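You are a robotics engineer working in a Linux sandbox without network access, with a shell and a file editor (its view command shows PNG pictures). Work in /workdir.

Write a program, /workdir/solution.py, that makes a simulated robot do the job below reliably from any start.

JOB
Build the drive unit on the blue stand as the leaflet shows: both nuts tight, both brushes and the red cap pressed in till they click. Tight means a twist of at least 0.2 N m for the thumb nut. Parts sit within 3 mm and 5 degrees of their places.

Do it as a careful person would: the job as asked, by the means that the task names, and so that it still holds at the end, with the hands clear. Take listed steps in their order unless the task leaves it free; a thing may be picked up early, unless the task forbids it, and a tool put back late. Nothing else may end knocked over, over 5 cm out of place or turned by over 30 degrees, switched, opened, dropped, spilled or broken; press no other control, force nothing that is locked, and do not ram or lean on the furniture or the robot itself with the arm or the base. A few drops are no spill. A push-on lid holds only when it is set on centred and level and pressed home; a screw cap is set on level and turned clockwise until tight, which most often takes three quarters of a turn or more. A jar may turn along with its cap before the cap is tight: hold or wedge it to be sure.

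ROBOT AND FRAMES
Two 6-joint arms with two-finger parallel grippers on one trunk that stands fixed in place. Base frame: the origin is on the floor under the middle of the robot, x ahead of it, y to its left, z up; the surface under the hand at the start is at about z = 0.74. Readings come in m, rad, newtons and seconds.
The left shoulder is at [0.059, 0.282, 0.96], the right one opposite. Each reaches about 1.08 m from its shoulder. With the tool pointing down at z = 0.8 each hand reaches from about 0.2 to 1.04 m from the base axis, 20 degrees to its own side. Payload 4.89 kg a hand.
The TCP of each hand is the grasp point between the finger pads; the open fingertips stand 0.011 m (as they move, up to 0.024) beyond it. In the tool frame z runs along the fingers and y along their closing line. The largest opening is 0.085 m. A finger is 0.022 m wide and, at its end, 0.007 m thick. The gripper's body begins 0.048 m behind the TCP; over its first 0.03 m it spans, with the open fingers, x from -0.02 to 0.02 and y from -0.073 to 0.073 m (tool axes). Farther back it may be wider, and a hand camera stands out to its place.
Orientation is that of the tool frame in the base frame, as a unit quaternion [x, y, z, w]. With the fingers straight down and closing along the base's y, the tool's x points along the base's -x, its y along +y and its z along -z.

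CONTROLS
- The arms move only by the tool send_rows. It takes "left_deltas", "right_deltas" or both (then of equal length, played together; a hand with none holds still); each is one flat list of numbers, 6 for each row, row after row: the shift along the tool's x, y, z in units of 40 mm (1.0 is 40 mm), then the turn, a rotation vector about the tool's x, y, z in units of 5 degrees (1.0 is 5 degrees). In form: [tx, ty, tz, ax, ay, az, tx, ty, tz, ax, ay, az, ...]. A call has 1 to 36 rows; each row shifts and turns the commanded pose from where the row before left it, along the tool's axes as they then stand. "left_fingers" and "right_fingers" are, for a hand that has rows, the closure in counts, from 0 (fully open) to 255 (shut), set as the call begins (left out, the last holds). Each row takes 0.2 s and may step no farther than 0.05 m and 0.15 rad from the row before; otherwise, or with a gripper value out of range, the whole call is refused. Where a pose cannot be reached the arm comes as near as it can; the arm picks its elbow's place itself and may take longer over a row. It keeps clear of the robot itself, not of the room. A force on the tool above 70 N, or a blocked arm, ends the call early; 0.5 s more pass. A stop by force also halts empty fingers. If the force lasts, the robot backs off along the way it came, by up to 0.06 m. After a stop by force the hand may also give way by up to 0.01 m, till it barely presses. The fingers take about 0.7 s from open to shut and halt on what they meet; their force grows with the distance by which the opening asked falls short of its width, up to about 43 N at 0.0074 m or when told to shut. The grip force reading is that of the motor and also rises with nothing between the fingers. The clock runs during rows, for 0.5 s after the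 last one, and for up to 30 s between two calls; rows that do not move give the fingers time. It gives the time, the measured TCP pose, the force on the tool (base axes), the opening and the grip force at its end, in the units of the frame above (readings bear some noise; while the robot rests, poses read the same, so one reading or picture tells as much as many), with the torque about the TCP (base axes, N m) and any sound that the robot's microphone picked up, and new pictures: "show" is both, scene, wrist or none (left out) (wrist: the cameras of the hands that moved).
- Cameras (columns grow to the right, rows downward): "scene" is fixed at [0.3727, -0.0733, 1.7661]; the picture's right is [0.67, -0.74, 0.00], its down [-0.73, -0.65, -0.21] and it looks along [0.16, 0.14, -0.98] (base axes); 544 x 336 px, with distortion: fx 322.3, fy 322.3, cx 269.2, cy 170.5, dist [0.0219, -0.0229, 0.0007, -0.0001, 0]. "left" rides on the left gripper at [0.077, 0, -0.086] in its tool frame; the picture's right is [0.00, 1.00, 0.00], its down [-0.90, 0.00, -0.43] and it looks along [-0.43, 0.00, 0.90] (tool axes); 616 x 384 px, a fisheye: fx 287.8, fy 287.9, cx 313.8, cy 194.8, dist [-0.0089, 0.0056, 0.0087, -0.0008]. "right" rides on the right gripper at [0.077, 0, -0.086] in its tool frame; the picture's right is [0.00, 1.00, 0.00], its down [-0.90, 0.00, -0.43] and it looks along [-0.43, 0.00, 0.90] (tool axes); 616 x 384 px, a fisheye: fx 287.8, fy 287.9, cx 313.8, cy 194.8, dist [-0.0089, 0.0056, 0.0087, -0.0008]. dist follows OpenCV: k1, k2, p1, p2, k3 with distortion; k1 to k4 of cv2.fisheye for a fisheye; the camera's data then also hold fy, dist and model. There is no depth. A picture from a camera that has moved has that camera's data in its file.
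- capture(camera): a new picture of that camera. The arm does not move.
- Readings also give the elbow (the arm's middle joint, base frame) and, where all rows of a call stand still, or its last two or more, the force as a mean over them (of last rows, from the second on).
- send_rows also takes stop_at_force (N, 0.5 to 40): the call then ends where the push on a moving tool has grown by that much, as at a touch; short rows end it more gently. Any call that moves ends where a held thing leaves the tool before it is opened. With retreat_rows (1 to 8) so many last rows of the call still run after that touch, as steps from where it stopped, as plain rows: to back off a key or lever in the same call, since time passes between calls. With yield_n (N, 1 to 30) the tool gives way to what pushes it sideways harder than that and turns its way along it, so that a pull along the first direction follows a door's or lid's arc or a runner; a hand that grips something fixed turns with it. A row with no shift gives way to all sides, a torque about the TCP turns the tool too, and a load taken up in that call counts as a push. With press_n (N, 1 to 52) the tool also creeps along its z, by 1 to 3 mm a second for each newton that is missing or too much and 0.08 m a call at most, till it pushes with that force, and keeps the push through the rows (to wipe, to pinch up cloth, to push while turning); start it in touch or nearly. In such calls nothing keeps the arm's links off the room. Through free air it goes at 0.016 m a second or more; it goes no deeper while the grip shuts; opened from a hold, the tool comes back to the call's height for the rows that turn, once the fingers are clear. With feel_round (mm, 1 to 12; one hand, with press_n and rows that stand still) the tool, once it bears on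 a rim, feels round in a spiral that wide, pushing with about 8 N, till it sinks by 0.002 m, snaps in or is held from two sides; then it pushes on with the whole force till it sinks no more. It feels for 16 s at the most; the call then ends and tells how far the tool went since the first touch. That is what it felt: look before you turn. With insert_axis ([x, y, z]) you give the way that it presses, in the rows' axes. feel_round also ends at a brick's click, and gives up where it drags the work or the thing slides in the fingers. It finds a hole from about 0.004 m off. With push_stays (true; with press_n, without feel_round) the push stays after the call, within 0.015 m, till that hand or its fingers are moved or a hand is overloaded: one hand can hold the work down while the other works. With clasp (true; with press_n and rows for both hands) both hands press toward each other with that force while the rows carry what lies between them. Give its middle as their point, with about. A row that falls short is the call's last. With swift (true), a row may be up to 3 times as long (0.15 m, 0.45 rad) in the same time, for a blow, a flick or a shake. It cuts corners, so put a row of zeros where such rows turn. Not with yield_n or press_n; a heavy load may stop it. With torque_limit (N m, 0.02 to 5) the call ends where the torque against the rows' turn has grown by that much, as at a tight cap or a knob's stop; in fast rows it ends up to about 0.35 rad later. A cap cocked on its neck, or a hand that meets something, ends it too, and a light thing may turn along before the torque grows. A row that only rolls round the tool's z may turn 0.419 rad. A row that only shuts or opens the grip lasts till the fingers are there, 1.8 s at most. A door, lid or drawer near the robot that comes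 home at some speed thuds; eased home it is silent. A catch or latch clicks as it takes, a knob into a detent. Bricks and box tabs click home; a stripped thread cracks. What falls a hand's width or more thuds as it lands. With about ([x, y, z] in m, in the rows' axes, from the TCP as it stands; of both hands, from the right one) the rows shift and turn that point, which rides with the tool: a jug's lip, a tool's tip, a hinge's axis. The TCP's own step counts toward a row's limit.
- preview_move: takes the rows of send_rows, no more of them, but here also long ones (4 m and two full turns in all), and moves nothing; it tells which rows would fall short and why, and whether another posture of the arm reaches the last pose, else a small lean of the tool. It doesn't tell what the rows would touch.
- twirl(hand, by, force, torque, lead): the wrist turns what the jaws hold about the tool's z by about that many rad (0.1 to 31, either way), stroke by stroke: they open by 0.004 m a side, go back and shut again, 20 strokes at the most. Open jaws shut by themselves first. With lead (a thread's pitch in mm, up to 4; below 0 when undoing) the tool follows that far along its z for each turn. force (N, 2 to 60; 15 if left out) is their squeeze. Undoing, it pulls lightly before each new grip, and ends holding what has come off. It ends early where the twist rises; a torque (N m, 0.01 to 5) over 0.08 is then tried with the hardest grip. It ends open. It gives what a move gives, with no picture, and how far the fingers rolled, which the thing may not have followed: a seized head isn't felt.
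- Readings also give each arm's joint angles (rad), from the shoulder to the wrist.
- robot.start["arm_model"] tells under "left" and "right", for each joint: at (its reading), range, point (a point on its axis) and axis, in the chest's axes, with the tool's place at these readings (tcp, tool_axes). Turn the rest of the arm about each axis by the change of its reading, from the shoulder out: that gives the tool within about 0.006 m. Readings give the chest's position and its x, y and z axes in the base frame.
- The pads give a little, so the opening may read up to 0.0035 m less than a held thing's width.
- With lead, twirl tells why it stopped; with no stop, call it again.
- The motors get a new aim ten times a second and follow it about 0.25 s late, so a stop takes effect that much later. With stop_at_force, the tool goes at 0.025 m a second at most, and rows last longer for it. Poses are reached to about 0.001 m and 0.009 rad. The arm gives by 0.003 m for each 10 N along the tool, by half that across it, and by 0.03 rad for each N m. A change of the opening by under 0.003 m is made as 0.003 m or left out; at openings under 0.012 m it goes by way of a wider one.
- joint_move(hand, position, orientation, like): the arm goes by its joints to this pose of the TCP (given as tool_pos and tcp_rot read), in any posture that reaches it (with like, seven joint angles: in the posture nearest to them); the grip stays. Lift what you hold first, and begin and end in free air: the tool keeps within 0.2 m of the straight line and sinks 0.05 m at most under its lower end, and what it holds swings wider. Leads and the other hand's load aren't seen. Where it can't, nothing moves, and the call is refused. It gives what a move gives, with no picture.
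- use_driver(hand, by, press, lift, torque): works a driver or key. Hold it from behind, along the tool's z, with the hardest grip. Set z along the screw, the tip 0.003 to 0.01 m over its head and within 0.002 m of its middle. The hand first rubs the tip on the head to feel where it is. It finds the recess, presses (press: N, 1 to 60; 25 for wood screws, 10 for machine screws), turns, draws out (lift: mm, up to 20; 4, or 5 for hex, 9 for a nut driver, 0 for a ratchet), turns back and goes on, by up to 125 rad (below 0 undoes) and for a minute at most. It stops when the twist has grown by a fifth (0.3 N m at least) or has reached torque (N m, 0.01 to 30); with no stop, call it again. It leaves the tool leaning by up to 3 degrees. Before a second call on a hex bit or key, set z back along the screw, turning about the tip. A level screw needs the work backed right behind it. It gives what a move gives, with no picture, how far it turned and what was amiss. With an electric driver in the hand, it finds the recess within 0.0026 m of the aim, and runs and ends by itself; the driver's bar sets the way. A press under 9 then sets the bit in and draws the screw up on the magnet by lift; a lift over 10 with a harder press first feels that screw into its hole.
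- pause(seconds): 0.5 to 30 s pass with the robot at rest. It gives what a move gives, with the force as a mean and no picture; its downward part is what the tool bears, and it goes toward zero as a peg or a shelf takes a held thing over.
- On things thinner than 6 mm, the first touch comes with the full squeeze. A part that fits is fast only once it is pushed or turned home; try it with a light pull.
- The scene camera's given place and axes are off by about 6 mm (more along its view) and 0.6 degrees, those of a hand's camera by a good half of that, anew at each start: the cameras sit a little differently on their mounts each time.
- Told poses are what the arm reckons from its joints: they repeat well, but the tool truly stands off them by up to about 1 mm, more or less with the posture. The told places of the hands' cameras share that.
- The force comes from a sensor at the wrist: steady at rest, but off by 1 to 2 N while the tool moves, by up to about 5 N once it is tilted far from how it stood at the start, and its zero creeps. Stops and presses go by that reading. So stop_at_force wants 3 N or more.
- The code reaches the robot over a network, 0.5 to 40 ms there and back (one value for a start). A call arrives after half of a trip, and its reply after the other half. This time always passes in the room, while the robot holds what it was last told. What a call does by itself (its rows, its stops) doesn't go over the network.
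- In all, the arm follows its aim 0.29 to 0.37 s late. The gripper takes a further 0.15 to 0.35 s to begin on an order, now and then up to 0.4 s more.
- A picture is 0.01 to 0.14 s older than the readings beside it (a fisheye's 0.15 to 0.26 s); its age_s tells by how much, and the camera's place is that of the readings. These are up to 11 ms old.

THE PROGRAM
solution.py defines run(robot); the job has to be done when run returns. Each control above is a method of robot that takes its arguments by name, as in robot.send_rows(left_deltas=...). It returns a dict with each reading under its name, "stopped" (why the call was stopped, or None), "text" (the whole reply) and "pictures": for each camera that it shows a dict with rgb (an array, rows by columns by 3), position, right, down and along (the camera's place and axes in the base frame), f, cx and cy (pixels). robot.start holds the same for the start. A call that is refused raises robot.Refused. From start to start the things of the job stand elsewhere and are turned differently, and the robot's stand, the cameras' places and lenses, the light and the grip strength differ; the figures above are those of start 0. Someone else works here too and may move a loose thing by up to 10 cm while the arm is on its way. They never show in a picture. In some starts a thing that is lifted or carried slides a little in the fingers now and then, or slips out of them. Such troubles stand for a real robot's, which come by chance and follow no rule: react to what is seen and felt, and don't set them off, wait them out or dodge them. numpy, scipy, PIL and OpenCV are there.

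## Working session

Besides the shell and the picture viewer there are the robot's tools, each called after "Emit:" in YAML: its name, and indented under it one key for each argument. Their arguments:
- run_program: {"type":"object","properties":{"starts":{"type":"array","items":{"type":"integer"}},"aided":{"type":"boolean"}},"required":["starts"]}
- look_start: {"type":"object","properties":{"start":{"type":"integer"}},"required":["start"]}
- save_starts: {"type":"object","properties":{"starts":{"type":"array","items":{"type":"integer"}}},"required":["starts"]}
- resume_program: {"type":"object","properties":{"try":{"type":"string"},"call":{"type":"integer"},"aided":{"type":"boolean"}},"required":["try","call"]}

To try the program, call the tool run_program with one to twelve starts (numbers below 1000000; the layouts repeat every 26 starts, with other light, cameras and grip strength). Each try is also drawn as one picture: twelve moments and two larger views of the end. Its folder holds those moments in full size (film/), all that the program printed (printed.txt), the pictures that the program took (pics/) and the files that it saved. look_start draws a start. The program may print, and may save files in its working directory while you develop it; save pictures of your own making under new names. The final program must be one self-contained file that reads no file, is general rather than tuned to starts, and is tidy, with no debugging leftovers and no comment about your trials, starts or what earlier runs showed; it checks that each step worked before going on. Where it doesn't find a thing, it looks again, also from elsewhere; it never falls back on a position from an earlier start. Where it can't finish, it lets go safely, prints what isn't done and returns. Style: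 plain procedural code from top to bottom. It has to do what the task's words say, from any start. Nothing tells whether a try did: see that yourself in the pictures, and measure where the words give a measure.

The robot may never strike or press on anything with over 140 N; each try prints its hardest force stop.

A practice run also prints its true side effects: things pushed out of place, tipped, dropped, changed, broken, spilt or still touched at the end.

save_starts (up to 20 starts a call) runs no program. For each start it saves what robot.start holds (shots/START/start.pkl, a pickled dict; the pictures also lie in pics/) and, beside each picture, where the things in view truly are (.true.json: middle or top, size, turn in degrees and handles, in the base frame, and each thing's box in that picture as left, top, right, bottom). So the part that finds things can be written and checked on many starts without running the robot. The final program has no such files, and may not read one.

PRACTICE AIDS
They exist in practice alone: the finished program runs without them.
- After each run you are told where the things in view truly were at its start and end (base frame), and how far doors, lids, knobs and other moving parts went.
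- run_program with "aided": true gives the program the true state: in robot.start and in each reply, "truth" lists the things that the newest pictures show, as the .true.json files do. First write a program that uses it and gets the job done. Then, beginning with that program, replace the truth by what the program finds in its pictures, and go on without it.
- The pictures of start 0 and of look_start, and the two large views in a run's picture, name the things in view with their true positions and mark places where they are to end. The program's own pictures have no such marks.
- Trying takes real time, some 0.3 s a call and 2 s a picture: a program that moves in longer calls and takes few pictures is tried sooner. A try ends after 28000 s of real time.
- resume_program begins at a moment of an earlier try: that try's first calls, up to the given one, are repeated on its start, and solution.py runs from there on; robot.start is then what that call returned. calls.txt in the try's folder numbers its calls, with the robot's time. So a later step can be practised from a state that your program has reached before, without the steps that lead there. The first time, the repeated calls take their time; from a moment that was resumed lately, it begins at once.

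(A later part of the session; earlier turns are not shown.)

```bash
cd /workdir; cat src/10_basics.py src/25_parts.py src/60_arms.py src/65_clear.py
```

```text
"""Builds the drive unit on the blue stand, in the order of its leaflet.

Lengths are in millimetres and angles in degrees. A pose is a 4 x 4 matrix in the base frame.
"""
import functools
import itertools

import cv2
import numpy as np
from scipy import ndimage
from scipy.spatial import cKDTree
from scipy.spatial.transform import Rotation

cv2.setNumThreads(1)

BENCH = 740.0
X, Y, Z = np.eye(3)


class Record:
    def __init__(self, **fields):
        self.__dict__.update(fields)


# ---------------------------------------------------------------- poses

def unit(v):
    v = np.asarray(v, float)
    return v / np.maximum(np.linalg.norm(v, axis=-1, keepdims=True), 1e-9)


def norm(v):
    return np.linalg.norm(v, axis=-1)


def angle_between(a, b):
    return float(np.degrees(np.arccos(np.clip(unit(a) @ unit(b), -1, 1))))


def swing_to(a, b):
    """The rotation vector that turns one direction into another."""
    return unit(np.cross(a, b)) * angle_between(a, b)


def shift(v):
    pose = np.eye(4)
    pose[:3, 3] = v
    return pose


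def turn(rotation_vector, about=(0, 0, 0)):
    pose = np.eye(4)
    pose[:3, :3] = cv2.Rodrigues(np.radians(np.asarray(rotation_vector, float)))[0]
    pose[:3, 3] = about - pose[:3, :3] @ about
    return pose


def turn_of(pose):
    return np.degrees(cv2.Rodrigues(np.ascontiguousarray(pose[:3, :3]))[0].ravel())


def inverse(pose):
    back = np.eye(4)
    back[:3, :3] = pose[:3, :3].T
    back[:3, 3] = -pose[:3, :3].T @ pose[:3, 3]
    return back


def apply(pose, points):
    return np.asarray(points) @ pose[:3, :3].T + pose[:3, 3]


def frame(origin, z, y=None):
    """The pose at origin with the given z axis, and a y axis as near to y as can be."""
    z = unit(z)
    if y is None:
        y = Y if abs(z[1]) < 0.9 else X
    x = unit(np.cross(y, z))
    pose = shift(origin)
    pose[:3, :3] = np.column_stack([x, np.cross(z, x), z])
    return pose


def heading(degrees):
    return np.array([np.cos(np.radians(degrees)), np.sin(np.radians(degrees)), 0.0])


def between(a, b, share):
    pose = a @ turn(share * turn_of(inverse(a) @ b))
    pose[:3, 3] = a[:3, 3] + share * (b[:3, 3] - a[:3, 3])
    return pose


def thinned(count, most):
    return np.linspace(0, count - 1, min(count, most)).astype(int)


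# ---------------------------------------------------------------- the kit

ROD = 39.0
SIDEWAYS = (1, 2, 0)
BOTH = (-1, 1)


def flange(tip):
    return hull(circle(56, corners=60), circle(tip, 0, ROD), circle(tip, 0, -ROD))


def kit_solids(v):
    """Every part with its z along the motor's axis, from its lowest face up; a brush from its tip back.

    The ends of the rods and of the shaft count from their tops and have no edges where they are cut off.
    """
    return {
        "stand": [prism(box(116, 110), 0, 5.6, BLUE), prism(box(44, 100, radius=8), 5.6, 39.5, BLUE),
                  *[rod(13.2, 5.6, 6.3, PALE, 46.1 * a, 42.1 * b) for a in BOTH for b in BOTH],
                  *[rod(4, 39.5, 46, PALE, 0, 24.5 * a) for a in BOTH], rod(11.5, 8, 39.5, AIR)],
        "shield": [prism(flange(20), 0, 8, PALE), rod(38, 8, 14, PALE), rod(31.5, 8, 14, AIR), rod(15, 0, 8, AIR),
                   *[rod(5.4, 0, 8, AIR, 0, 24.5 * a) for a in BOTH],
                   *[rod(5.7, 8, 126, PALE, 0, ROD * a) for a in BOTH]],
        "field": [*[prism(box(6, 9, 24.7, angle=a + b), low, low + 8, COPPER)
                    for low in (0, 38) for a in (0, 180) for b in (-36, -18, 0, 18, 36)],
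                  prism(flange(16), 8, 38, IRON), rod(42.8, 8, 38, AIR), *[rod(7, 8, 38, AIR, 0, ROD * a) for a in BOTH]],
        "armature": [rod(8.8, 0.5, 128.5, PALE), rod(9.6, 128.5, 202.4, PALE), rod(9.6, 202.4, 204, PALE, top=7),
                     rod(15, 49.5, 55.5, PALE), rod(24, 55.5, 58.5, COPPER, top=33), rod(33, 58.5, 68, COPPER),
                     rod(39.3, 68, 98, IRON), rod(33, 98, 105, COPPER),
                     rod(33, 105, 108, COPPER, top=24), rod(23.6, 108, 128.5, COPPER)],
        "bracket": [*[prism(box(14, 17, 21 * a), 0, 18, DARK) for a in BOTH],
                    *[rod(14, low, low + 1, GOLD, 0, 9, axes=SIDEWAYS) for low in (-29, 28)],
                    rod(9, -29, 29, AIR, 0, 9, axes=SIDEWAYS),
                    prism(flange(20), 18, 25.2, PALE), rod(38.3, 25.2, 31.6, PALE),
                    rod(31.5, 25.2, 31.6, AIR), rod(15, 18, 25.2, AIR),
                    *[rod(7.4, 18, 25.2, AIR, 0, ROD * a) for a in BOTH]],
        "bearing": [rod(30, 0, 9, PALE), rod(24.6, 0, 9, RED), rod(16.4, 0, 9, PALE), rod(11, 0, 9, AIR)],
        "short sleeve": [rod(12.7, 0, 27, DARK), rod(7, 0, 27, AIR)],
        "long sleeve": [rod(12.9, 0, 35, PALE), rod(7, 0, 35, AIR)],
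        "washer": [rod(18, 0, 2.4, PALE), rod(7.3, 0, 2.4, AIR)],
        "nut": [rod(15, 0, 6.2, GOLD), rod(25, 6.2, 14, GOLD), rod(25, 14, 15, GOLD, top=23.8), rod(6.5, 0, 15, AIR)],
        "brush": [prism(box(4.8, 4.8), 0, 7, IRON), rod(7.5, 7, 18.6, GOLD),
                  prism(circle(14.8, corners=8, start=22.5), 18.6, 35.4, DARK)],
        "collar": [rod(17.8, 0, 14.8, GOLD), rod(10.4, 0, 14.8, AIR)],
        "fan": [rod(56, 0, 1.5, GOLD), rod(20, 1.5, 12, GOLD),
                *[prism(box(18.4, 1.5, 18.8, angle=a), 1.5, 12, GOLD) for a in range(0, 360, 30)], rod(10.2, 0, 12, AIR)],
        "pulley": [rod(40, 0, 3.5, PALE), rod(40, 3.5, 9, PALE, top=28), rod(28, 9, 14.5, PALE, top=40),
                   rod(40, 14.5, 18, PALE), rod(10.4, 0, 18, AIR)],
        "cap": [rod(17, 0, 11.1, RED), rod(17, 11.1, 14.5, RED, top=11.2), rod(10.4, 0, 10, AIR)],
        "rod's end": [rod(6, -16, -1, PALE), rod(6, -1, 0, PALE, top=4.2)],
        "shaft's end": [rod(9.9, -20, -1.6, PALE), rod(9.9, -1.6, 0, PALE, top=7)],
        "post": [prism(box(100, 80), 0, 9, WOOD), prism(box(40, 40, radius=4), 9, 61, WOOD),
                 rod(11.5, 20, 61, AIR)],
        "cradle": [prism(box(110, 80), 0, 9, WOOD),
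                   *[prism(box(8, 32, 24 * a), 9, 29, WOOD) for a in BOTH]],
        "board": [prism(box(116, 210), 0, 9, WOOD)],
    }


FIXTURES = ("board", "post", "cradle")
KIT = ["shield", "short sleeve", "short sleeve", "bearing", "field", "long sleeve", "long sleeve", "armature", "bracket",
       "washer", "washer", "bearing", "nut", "nut", "brush", "brush", "collar", "fan", "pulley", "cap"]
SHAPES = {}


def build_shapes():
    for name, solids in kit_solids(lambda k, d: d).items():
        SHAPES[name] = make_shape(solids, 4.0 if name in FIXTURES + ("stand",) else 2.0 if name in KIT else 1.0)


# ---------------------------------------------------------------- moving the arms

DOWN = np.diag([-1.0, 1.0, -1.0, 1.0])
ROLL_LIMIT = 168


class Setback(Exception):
    """Something didn't go as planned."""


def take_readings(cell, reply):
    for hand in cell.hands:
        hand.pose = shift(1000 * np.array(reply[hand.name + "_tool_pos"]) + hand.offset)
        hand.pose[:3, :3] = Rotation.from_quat(reply[hand.name + "_tcp_rot"]).as_matrix()
        hand.opening = 1000 * reply[hand.name + "_opening"]
        hand.force = np.array(reply[hand.name + "_ft_force"])
        hand.torque = np.array(reply[hand.name + "_ft_torque"])
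    cell.reply = reply


def make_cell(robot):
    cell = Record(robot=robot, hands=[], things=[], stand=None, steps=[], pins=[], set_aside=[], plan=None, upset=False,
                  clutter=np.zeros((0, 3)))
    for name, side in (("left", 1), ("right", -1)):
        base = 1000 * np.add(robot.start["chest position"], robot.start["arm_model"][name]["point"][0])
        cell.hands.append(Record(name=name, side=side, base=base, offset=np.zeros(3), mount=NOMINAL_MOUNT, tint=None,
                                 held=None, grip=None, view=None))
    take_readings(cell, robot.start)
    for hand, other in zip(cell.hands, cell.hands[::-1]):
        hand.aim, hand.other = hand.pose, other
    return cell


def posture(hand, tool):
    """How the arm stands with its tool at a pose. Its links are pairs of end points."""
    pointing = tool[:3, 2]
    wrist = tool[:3, 3] - 242 * pointing
    out = wrist - hand.base
    swing = np.degrees(np.arctan2(out[1], out[0]) + hand.side * np.arcsin(min(1, 134 / norm(out[:2]))))
    ahead, inward = heading(swing), heading(swing - 90 * hand.side)
    stub = unit(ahead * -pointing[2] + Z * (pointing @ ahead))
    knuckle = wrist - 100 * stub
    span = knuckle - 134 * inward - hand.base
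    length = norm(span)
    along = (425 ** 2 - 392 ** 2 + length ** 2) / (2 * length)
    elbow = hand.base + along * unit(span) + np.sqrt(max(0, 425 ** 2 - along ** 2)) * unit(Z * (span @ ahead) - ahead * span[2])
    roll = np.degrees(np.arctan2(stub @ tool[:3, 1], -stub @ tool[:3, 0]))
    return Record(roll=roll, spare=817 - length, askew=abs(pointing @ inward),
                  possible=length < 806 and span @ ahead > 150 and abs(pointing @ inward) < 0.96,
                  links=np.array([(hand.base + 138 * inward, elbow + 138 * inward), (elbow, hand.base + span),
                                  (knuckle - 147 * inward, knuckle), (knuckle, wrist + 10 * stub),
                                  (wrist - 20 * pointing, wrist + 105 * pointing)]))


def within_reach(hand, tool):
    arm = posture(hand, tool)
    return arm.possible and abs(arm.roll) < ROLL_LIMIT


def tool_pose(place, yaw=0.0, lean=(0, 0, 0)):
    return shift(place) @ turn(lean) @ turn(yaw * Z) @ DOWN


def yaw_and_lean(tool):
    lean = swing_to(-Z, tool[:3, 2])
    upright = turn(-lean) @ tool
    return np.degrees(np.arctan2(-upright[1, 0], -upright[0, 0])), lean


def line(hand, start, goal, step=42.0):
    """Poses on a straight way, turning whichever way round the wrist allows."""
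    (first_yaw, first_lean), (last_yaw, last_lean) = yaw_and_lean(start), yaw_and_lean(goal)
    short = (last_yaw - first_yaw + 180) % 360 - 180
    for sweep in (short, short - np.copysign(360, short)):
        turning = norm(last_lean - first_lean) + abs(sweep)
        count = int(max(norm(goal[:3, 3] - start[:3, 3]) / step, turning / 8)) + 1
        poses = [tool_pose(start[:3, 3] + share * (goal[:3, 3] - start[:3, 3]), first_yaw + share * sweep,
                           first_lean + share * (last_lean - first_lean)) for share in np.linspace(0, 1, count + 1)]
        if np.abs(np.diff([posture(hand, pose).roll for pose in poses])).max() < 180:
            break
    return poses[1:]


def closure(opening):
    return int(np.clip(round((85.2 - opening) / 0.335), 0, 255)) if opening else 255


def rows_between(poses):
    steps = [inverse(a) @ b for a, b in zip(poses, poses[1:])]
    return [float(value) for step in steps for value in (*step[:3, 3] / 40, *turn_of(step) / 5)]


def send(cell, hand, poses, opening=None, **options):
    """Plays a row for each pose. Tells why the robot stopped early, or None."""
    if opening is not None:
        options[hand.name + "_fingers"] = closure(opening)
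    for first in range(0, len(poses), 36):
        batch = [hand.aim] + poses[first:first + 36]
        options[hand.name + "_deltas"] = rows_between(batch)
        take_readings(cell, cell.robot.send_rows(**options))
        gave_way = cell.reply["stopped"] or "press_n" in options or "yield_n" in options
        hand.aim = hand.pose if gave_way else batch[-1]
        if "row's line" in (cell.reply["stopped"] or ""):
            way = unit(batch[-1][:3, 3] - batch[0][:3, 3])
            hand.aim = shift(way * (way @ (hand.pose[:3, 3] - batch[-1][:3, 3]))) @ batch[-1]
        if cell.reply["stopped"]:
            break
    return cell.reply["stopped"]


def move(cell, hand, *goals, opening=None, step=42.0):
    """Goes through free air from goal to goal, and waits till the arm stands still."""
    poses = [hand.aim]
    for goal in goals:
        poses += line(hand, poses[-1], goal, step)
    stopped = send(cell, hand, poses[1:] + 2 * poses[-1:], opening)
    if stopped:
        raise Setback(f"the {hand.name} arm was stopped: {stopped}")
    correct_aim(hand)


def settle(cell, hand, goal, opening=None, back=Z, step=8.0):
    """The arm ignores very small last steps, so an exact pose is reached from a little way off."""
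    near = shift(2.4 * back) @ turn(1.3 * Z, goal[:3, 3]) @ goal
    move(cell, hand, near, goal, opening=opening, step=step)


def set_fingers(cell, hand, opening):
    return send(cell, hand, [hand.aim], opening)


def look(cell, hand):
    picture = cell.robot.capture(camera=hand.name)["pictures"][hand.name]
    return make_view(picture, hand)


def viewpoint(target, distance, yaw, lean=(0, 0, 0), off_axis=12):
    """The tool's pose that shows a target in the part of the picture that the fingers leave free."""
    sight = np.array([-np.sin(np.radians(off_axis)), 0, np.cos(np.radians(off_axis))])
    return tool_pose(target, yaw, lean) @ shift(-NOMINAL_MOUNT[:3, 3] - distance * sight)


def correct_aim(hand):
    """Rows are steps from the last aim, so small errors add up unless the aim is drawn toward the readings."""
    drift = hand.pose[:3, 3] - hand.aim[:3, 3]
    hand.aim = shift(drift * np.clip(1 - 0.7 / max(norm(drift), 0.1), 0.1, 1)) @ hand.aim


# ---------------------------------------------------------------- keeping clear of things

LINK_RADII = np.array([62, 52, 43, 43, 41])


def obstacles(cell, *but):
    """Points on everything that stands on the bench."""
    return np.vstack([cell.clutter] + [skin_of(thing) for thing in cell.things if thing.state != "held" and thing not in but])


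def hand_points(opening, spacing=16):
    return np.vstack([list(itertools.product(*[np.linspace(a, b, 2 + int((b - a) / spacing)) for a, b in zip(low, high)]))
                      for low, high in zip(*hand_boxes(opening))])


@functools.cache
def swept_hand(narrow, wide):
    """Points on the outside of the hand as it goes from one opening to another; its body is given some air."""
    blocks = []
    for low, high in zip(*(pick(a, b) for pick, a, b in zip((np.minimum, np.maximum), hand_boxes(narrow), hand_boxes(wide)))):
        spacing = 4 if high[2] > 0 else 7
        high = high + (0, 0, 0 if high[2] > 0 else 3)
        points = np.array(list(itertools.product(*[np.linspace(a, b, 2 + int((b - a) / spacing)) for a, b in zip(low, high)])))
        blocks.append(points[np.any(np.isclose(points, high), 1) | np.any(np.isclose(points, low)[:, :2], 1)])
    return np.vstack(blocks)


def hand_room(tool, opening, points, most=10.0):
    """How near the hand comes to any of the points, up to a distance that is ample."""
    local = (points - tool[:3, 3]) @ tool[:3, :3]
    room = most
    for low, high in zip(*hand_boxes(opening)):
        near = local[(local[:, 2] < high[2] + room) & (local[:, 0] > low[0] - room) & (local[:, 0] < high[0] + room)]
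        if len(near):
            room = min(room, norm(np.maximum(np.maximum(low - near, near - high), 0)).min())
    return room


def link_distances(links, points):
    starts, ways = links[:, None, 0], links[:, None, 1] - links[:, None, 0]
    along = np.clip(np.sum((points - starts) * ways, -1) / np.sum(ways ** 2, -1), 0, 1)
    return norm(points - starts - along[..., None] * ways) - LINK_RADII[:, None]


def arm_room(hand, tool, points):
    links = posture(hand, tool).links
    points = points[points[:, 2] > links[..., 2].min() - 70][::5]
    return link_distances(links, points).min(initial=links[..., 2].min() - 60 - BENCH)


def height_map(points, margin):
    heights = np.full((300, 400), BENCH, np.float32)
    np.maximum.at(heights, map_cells(points), points[:, 2])
    return cv2.dilate(heights, cv2.getStructuringElement(cv2.MORPH_ELLIPSE, (margin // 2 + 1,) * 2))


def map_cells(points):
    return tuple(np.clip(((points[:, :2] + (0, 800)) / 4).astype(int), 0, (299, 399)).T)


def safe_heights(cell, hand, tools, floor=BENCH, margin=16):
    """For each pose, the lowest height of the TCP at which the hand and its load clear everything."""
    ground = np.maximum(height_map(obstacles(cell), margin), floor)
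    if hand.held:
        body = np.vstack([hand_points(hand.opening), apply(hand.grip, SHAPES[hand.held.kind].skin[:600])])
    else:
        body = np.vstack([hand_points(85), hand_points(20)])
    heights = []
    for tool in tools:
        wrist = [np.linspace(a, b, 8) + way for a, b in posture(hand, tool).links[2:]
                 for way in (-36 * Z, *(28 * heading(90 * k) - 24 * Z for k in range(4)))]
        points = np.vstack([apply(tool, body), *wrist])
        heights.append(tool[2, 3] + np.max(ground[map_cells(points)] - points[:, 2]) + 0.75 * margin)
    return np.array(heights)


def at_least(tool, height):
    return shift(max(0, height - tool[2, 3]) * Z) @ tool


def above(cell, hand, tool):
    return at_least(tool, safe_heights(cell, hand, [tool])[0])


def drawn_in(hand, tool, spare=8):
    while posture(hand, tool).spare < spare:
        tool = shift(3 * unit((hand.base - tool[:3, 3]) * (1, 1, 0))) @ tool
    return tool


def cross_over(cell, hand, goal, opening=None, floor=BENCH):
    """Goes straight up, across no higher than needed, and straight down to the goal."""
    way = [hand.aim] + line(hand, hand.aim, goal, 12)
    for _ in range(2):
        heights = ndimage.maximum_filter1d(safe_heights(cell, hand, way, floor), 7)
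        heights = np.minimum(np.maximum.accumulate(heights), np.maximum.accumulate(heights[::-1])[::-1])
        way = [drawn_in(hand, at_least(tool, height)) for tool, height in zip(way, heights)]
    move(cell, hand, *way[:-1:3], way[-1], goal, opening=opening)


def rise(cell, hand, least=0):
    move(cell, hand, drawn_in(hand, above(cell, hand, shift(least * Z) @ hand.aim)), step=25)


def park(cell, hand):
    place = tool_pose(hand.base + (330, 110 * hand.side, 70))
    if norm(hand.aim[:3, 3] - place[:3, 3]) > 10:
        cross_over(cell, hand, place, floor=BENCH + 180)


def travel(cell, hand, goal, opening=None):
    park(cell, hand.other)
    far = norm(goal[:2, 3] - hand.aim[:2, 3]) > 130
    from_afar = abs(hand.aim[1, 3]) > 500 and hand.aim[2, 3] > BENCH + 250
    cross_over(cell, hand, goal, opening, BENCH + (180 if from_afar else 40 if far else 0))
```

```bash
cd /workdir; cat src/75_grasp.py src/78_seats.py
```

```text
# ---------------------------------------------------------------- choosing a grip

def band(width, low, high, least=3.0, spins=(0,), aside=0.0, droop=0, grazing=False):
    """A stretch along a part where the pads may hold it: its width, its ends, how much of it they must cover.

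    A heavy part that is held far from its middle may droop in the grip by the given angle.
    For a grazing grip the fingertips go on down till they touch what the part lies on.
    """
    return Record(width=width, low=low, high=high, least=least, spins=spins, aside=aside, droop=droop, grazing=grazing)


SKIM = 1.4
ACROSS = (90, 77, 103, 62, 118)
BANDS = {"shield": [band(5.7, 92, 126, 18, (0, 180), ROD)], "field": [band(56, 8, 38, 10, ACROSS)],
         "armature": [band(23.6, 108, 128.5, 13, droop=30), band(39.3, 76, 94, 17)],
         "bracket": [band(56.5, 18, 25.2, 6, ACROSS)], "bearing": [band(30, 0, 9)],
         "short sleeve": [band(12.7, 0, 27, 7)], "long sleeve": [band(12.9, 0, 35, 7)],
         "washer": [band(18, 0, 2.4, 2.3), band(18, 0, 2.4 + SKIM, 0.9, grazing=True)],
         "nut": [band(25, 6, 14.5)], "brush": [band(13.7, 18.6, 35.4, 7)], "collar": [band(17.8, 0, 14.8, 5)],
         "fan": [band(56, 0, 12, 7)], "pulley": [band(40, 0, 18)], "cap": [band(17, 0, 11.1)]}
FLANGED = ("shield", "field", "bracket")
LARGE = FLANGED + ("armature",)
EITHER_WAY_UP = ("short sleeve", "long sleeve", "bearing", "field", "washer", "collar", "pulley")
GAP = 10
MOST_LEAN = 61
MARGIN_COSTS = {1: 6.0, 2: 3.0, 3: 1.5, 5: 0.5, 9: 0.0}


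@functools.cache
def grips(kind):
    """Poses of a part in the tool's frame in which the pads can hold it, the best first."""
    options = []
    for zone, pitch, depth in itertools.product(BANDS[kind], range(-165, 181, 15), (-3, -1, 1, 3, 5.5, 8, 11, 14, 17)):
        tip, length = tip_reach(zone.width), zone.high - zone.low
        cosine, sine = np.cos(np.radians(pitch)), abs(np.sin(np.radians(pitch)))
        levels = np.linspace(zone.low - 1, zone.high + 2, int(np.clip(length + 2, 4, 10 if length < 20 else 7)))
        levels = [SKIM + depth * cosine + 11 * sine] if zone.grazing else levels + 1.4 * (depth - 3) * cosine
        for spin, level in itertools.product(zone.spins, levels if pitch % 180 or depth == 3 else ()):
            pads = (tip - depth) * Z
            pose = shift(pads) @ turn((180 - pitch) * Y) @ turn(spin * Z) @ shift((0, -zone.aside, -level))
            points = apply(pose, np.linspace((0, zone.aside, zone.low), (0, zone.aside, zone.high), 40))
            held = (np.abs(points[:, 0]) < 10) & (points[:, 2] < tip - 0.7) & (points[:, 2] > tip - 34)
            if length * held.mean() >= zone.least:
                cost = (min(1, 20 / length) / held.mean() + abs(spin - zone.spins[0]) % 180 / 30 + zone.droop / 15
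                        + (pitch != 0) / 2 + 2 * zone.grazing)
                options.append(Record(pose=pose, pitch=pitch, width=zone.width, droop=zone.droop, grazing=zone.grazing,
                                      pads=points[held].mean(0) if zone.grazing else pads, cost=cost))
    return sorted(options, key=lambda grip: grip.cost + abs(grip.pitch) / 30)


def alike(kind, pose, turned_over=False):
    """The poses in which a part looks the same as in the given one."""
    if kind not in FLANGED + ("fan",):
        pose = frame(pose[:3, 3], pose[:3, 2], np.cross(Z, pose[:3, 2]) if abs(pose[2, 2]) < 0.995 else None)
    step = 180 if kind in FLANGED else 45 if kind == "brush" else 30 if kind == "fan" else 10
    poses = [pose @ turn(spin * Z) for spin in range(0, 360, step)]
    if turned_over and kind in EITHER_WAY_UP:
        poses += [pose @ turn(180 * Y, SHAPES[kind].middle) for pose in poses]
    return poses


def relief(points, middle):
    """Height maps of the surroundings of a place, grown sideways by each of the margins."""
    corner = middle[:2] - 300
    points = points[np.all(np.abs(points[:, :2] - middle[:2]) < 299, 1)]
    heights = np.full((600, 600), BENCH, np.float32)
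    np.maximum.at(heights, tuple(np.round(points[:, :2] - corner).astype(int).T), points[:, 2])
    maps = [cv2.dilate(heights, cv2.getStructuringElement(cv2.MORPH_ELLIPSE, (2 * margin + 1,) * 2)) for margin in MARGIN_COSTS]
    return Record(corner=corner, points=points, maps=np.stack(maps, -1).reshape(-1, len(maps)))


def lifts_needed(ground, body, tool):
    """For each margin, how far the hand must stay above a pose to clear the ground."""
    points = apply(tool, body)
    cells = np.clip(points[:, :2] - ground.corner + 0.5, 0, 599).astype(int)
    return np.maximum(0, np.max(ground.maps.take(600 * cells[:, 0] + cells[:, 1], 0).T.copy() - points[:, 2], 1) + 1.2)


def strain(hand, tool):
    arm = posture(hand, tool)
    return max(0, 40 - arm.spare) / 25 + max(0, abs(arm.roll) - 130) / 40 + 8 * max(0, arm.askew - 0.8)


def best_station(hands, tools, ground, body, most_lean, most_lift, now=None):
    """For each hand, the best of several poses for the tool at one place."""
    options, best = [], {}
    for tool in tools:
        lean = angle_between(tool[:3, 2], -Z)
        if lean <= most_lean:
            turning = 0.15 * (1 + tool[0, 0]) if now is None else min(2, angle_between(tool[:3, 1], now[:3, 1]) / 8)
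            lifts = lifts_needed(ground, body, tool)
            costs = np.where(lifts <= most_lift, list(MARGIN_COSTS.values()) + lifts / 15, np.inf)
            if costs.min() < np.inf:
                options.append(Record(tool=tool, lift=lifts[costs.argmin()],
                                      cost=costs.min() + lean / 30 + 4 * abs(tool[2, 1]) + turning))
    for hand, option in itertools.product(hands, sorted(options, key=lambda option: option.cost)):
        tool = shift(option.lift * Z) @ option.tool
        to_beat = best[hand].cost if hand in best else np.inf
        if (option.cost < to_beat and option.cost + strain(hand, tool) < to_beat and within_reach(hand, tool)
                and within_reach(hand, shift(50 * Z) @ tool) and arm_room(hand, tool, ground.points) > 4):
            best[hand] = Record(tool=option.tool, lift=option.lift, cost=option.cost + strain(hand, tool))
    return best


def least_lean(poses, grip):
    return np.degrees(np.arccos(min(1, np.max(-np.array(poses)[:, 2, :3] @ grip[2, :3]))))


def plan_move(cell, thing, seat):
    """The hand, the grip and the poses that best bring a thing to a seat, or None."""
    others, targets = obstacles(cell, thing), seat.poses
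    here, there = relief(others, middle_of(thing)), relief(others, targets[0][:3, 3])
    sources, best = alike(thing.kind, thing.pose, True), None
    for grip in grips(thing.kind):
        droop = np.sign(grip.pitch) * min(grip.droop * norm(thing.pose[:2, 2]), max(0, abs(grip.pitch) - 25))
        carried = turn(droop * Y, grip.pads) @ grip.pose
        leans = least_lean(sources, grip.pose), least_lean(targets, carried)
        if (leans[0] > MOST_LEAN or leans[1] > seat.lean or best and grip.cost + sum(leans) / 30 + 0.3 >= best.cost
                or hand_room(np.eye(4), grip.width + 3, apply(grip.pose, SHAPES[thing.kind].skin)) < 1.2):
            continue
        body = swept_hand(grip.width, grip.width + GAP)
        picks = best_station(cell.hands, sources @ inverse(grip.pose), here, body, MOST_LEAN, 0.3)
        places = best_station(picks, targets @ inverse(carried), there, body, seat.lean, seat.drop) if picks else {}
        for hand, place in places.items():
            cost = grip.cost + picks[hand].cost + place.cost + 0.3 * (hand is not nearer_hand(cell, middle_of(thing)))
            if best is None or cost < best.cost:
                best = Record(thing=thing, seat=seat, hand=hand, grip=grip, pick=picks[hand].tool, target=place.tool @ carried,
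                              drop=place.lift, cost=cost, costs=(grip.cost, picks[hand].cost, place.cost))
    return best


def plan_setting(cell, plan):
    """Chooses the part's turn in its seat anew, as the hand now holds it. Tells whether there is any."""
    hand, seat = plan.hand, plan.seat
    ground, body = relief(obstacles(cell), seat.poses[0][:3, 3]), swept_hand(plan.grip.width, plan.grip.width + GAP)
    place = best_station([hand], seat.poses @ inverse(hand.grip), ground, body, seat.lean + 10, seat.drop + 1.5, hand.aim).get(hand)
    if place:
        plan.target, plan.drop = place.tool @ hand.grip, min(place.lift, seat.drop)
    return place is not None


# ---------------------------------------------------------------- where the parts belong

THREAD, PITCH = 6.3, 1.0
ROD_TOP, SHAFT_TOP = 125.2, 171.5
PUSH_FITS = ("brush", "cap")


def make_seat(kind, poses, entry, drop=0, lean=80, pin=None):
    """A part goes in against its seat's z axis, or straight down onto the bench.

    Its entry is how far before the seat it meets what it goes onto, its drop how far it may be left to slide by itself.
    """
    return Record(kind=kind, poses=np.array(poses), out=poses[0][:3, 2] if entry else Z, entry=entry, drop=drop, lean=lean,
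                  pin=pin, part=None, tries=0)


def leaflet_steps(cell):
    """The leaflet's steps, each a list of seats. Levels count from the top of the stand."""
    base = cell.stand.pose @ shift(40 * Z)
    rods = [Record(kind="rod's end", owner="shield", pose=base @ shift((0, ROD * side, ROD_TOP)), play=1) for side in BOTH]
    shaft = Record(kind="shaft's end", owner="armature", pose=base @ shift(SHAFT_TOP * Z), play=4)
    cell.pins = rods + [shaft]
    for pin in cell.pins:
        pin.off = np.zeros(3)

    def in_the_middle(kind, level, entry, drop=0, pin=None):
        return make_seat(kind, alike(kind, base @ shift(level * Z)), entry - level, drop, pin=pin)

    def on_the_shaft(kind, level, drop=0):
        return in_the_middle(kind, level, SHAFT_TOP, drop, shaft)

    def on_the_rods(kind, level, drop=0):
        return [make_seat(kind, alike(kind, pin.pose @ shift((level - ROD_TOP) * Z)), ROD_TOP - level, drop, pin=pin)
                for pin in rods]

    brushes = [base @ shift((12.4 * side, 0, 91.1)) @ turn(90 * side * Y) for side in BOTH]
    return [[in_the_middle("shield", 0, 6)],
            [in_the_middle("bearing", 8, 14, 5.5), *on_the_rods("short sleeve", 8, 40)],
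            [in_the_middle("field", 27, ROD_TOP - 8)],
            [in_the_middle("armature", SHAFT_TOP - 204, 17), *on_the_rods("long sleeve", 65)],
            [in_the_middle("bracket", 82, SHAFT_TOP - 18, pin=shaft)],
            [on_the_shaft("bearing", 107.3, 5.5), *on_the_rods("washer", 107.3, 6)],
            on_the_rods("nut", 110 + THREAD),
            [make_seat("brush", [pose, pose @ turn(180 * Z)], 16.6) for pose in brushes],
            [on_the_shaft("collar", 116.3, 12)],
            [on_the_shaft("fan", 131.3)],
            [on_the_shaft("pulley", 143.3)],
            [on_the_shaft("cap", 163)]]


def bench_seat(cell, thing, tilt):
    """A free place on the bench for a thing, tilted so: near where it is, and with room all round."""
    shape, area = SHAPES[thing.kind], cell.area
    taken = height_map(obstacles(cell, thing), 4)[map_cells(area.places.reshape(-1, 2))].reshape(area.allowed.shape) > BENCH
    room = CELL * ndimage.distance_transform_edt(ndimage.binary_erosion(area.allowed, iterations=12) & ~taken)
    cells = np.argwhere(room[::5, ::5] > 20) * 5
    places = area.places[tuple(cells.T)]
    ways = [turn(spin * Z) @ turn(tilt * X) @ shift(-shape.middle) for spin in range(0, 360, 15)]
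    rooms = []
    for way in ways:
        under = np.round(apply(way, shape.skin[:250])[:, :2] / CELL).astype(int)
        rooms.append(room.take(np.add.outer(cells @ (room.shape[1], 1), under @ (room.shape[1], 1)), mode="clip").min(1))
    far = np.maximum(0, norm(places - nearer_hand(cell, middle_of(thing)).base[:2]) - 680)
    near_the_stand = np.maximum(0, 170 - norm(places - cell.stand.pose[:2, 3]))
    most = np.max(rooms, 0)
    best = np.argmin(1200 / np.clip(most, 1, 45) + 0.06 * norm(places - middle_of(thing)[:2]) + 0.2 * (far + near_the_stand))
    poses = [shift((*places[best], BENCH - apply(way, shape.corners)[:, 2].min())) @ way @ turn(spin * Z)
             for way, left in zip(ways, rooms) if left[best] >= 0.6 * most[best] for spin in ((90, 270) if tilt else (0,))]
    return make_seat(thing.kind, poses, 0, 3, MOST_LEAN)


def lying_on(cell, thing):
    """The loose parts that the thing would strike on its way up."""
    points, covering = skin_of(thing), []
    for other in neighbours(cell, thing):
        if other.state == "loose":
            over = skin_of(other)
            pairs = cKDTree(points[:, :2]).sparse_distance_matrix(cKDTree(over[:, :2]), 0.8, output_type="ndarray")
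            if len(pairs) > 8 and np.mean(over[pairs["j"], 2] - points[pairs["i"], 2]) > 2:
                covering.append(other)
    return covering


def plan_aside(cell, thing):
    for tilt in resting_tilts(thing.kind):
        plan = plan_move(cell, thing, bench_seat(cell, thing, tilt))
        if plan:
            return plan
    return None


def next_move(cell, thing, seat):
    """What brings a thing nearer to its seat: the move there itself, or one that makes it possible."""
    in_the_way = thing
    for _ in range(3):
        in_the_way = (lying_on(cell, in_the_way) + [in_the_way])[0]
    plan = plan_aside(cell, in_the_way) if in_the_way is not thing else None
    plan = plan or plan_move(cell, thing, seat) or plan_aside(cell, thing)
    near = cKDTree(skin_of(thing))
    for other in sorted(neighbours(cell, thing, 60), key=lambda other: near.query(skin_of(other)[:200])[0].min()):
        if not plan and other.state == "loose" and other.kind in KIT and other not in cell.set_aside:
            plan = plan_aside(cell, other)
    if not plan:
        raise Setback(f"there is no way to take hold of the {thing.kind}")
    return plan


def resting_tilts(kind):
    """How a part may be set down, the best first: the right way up, or at least nearer to that."""
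    return (90,) if kind in ("armature", "brush") else (0, 75, 90) if kind == "nut" else (0, 90)


def hemmed_in(cell, thing):
    """Whether the unit will have grown too high beside a part for the hand to get at it."""
    if thing.state != "loose" or thing.kind not in KIT or norm((middle_of(thing) - cell.stand.pose[:3, 3])[:2]) > 115:
        return False
    seats = sum(cell.steps, [])
    number = [seat.kind for seat in seats].index(thing.kind)
    unit_by_then = [Record(kind=seat.kind, pose=seat.poses[0], state="fixed") for seat in seats[:number]]
    later = Record(**{**vars(cell), "things": unit_by_then + [cell.stand, thing]})
    plan = plan_move(later, thing, seats[number])
    return number > 0 and (plan is None or plan.costs[1] > 3.5)
```

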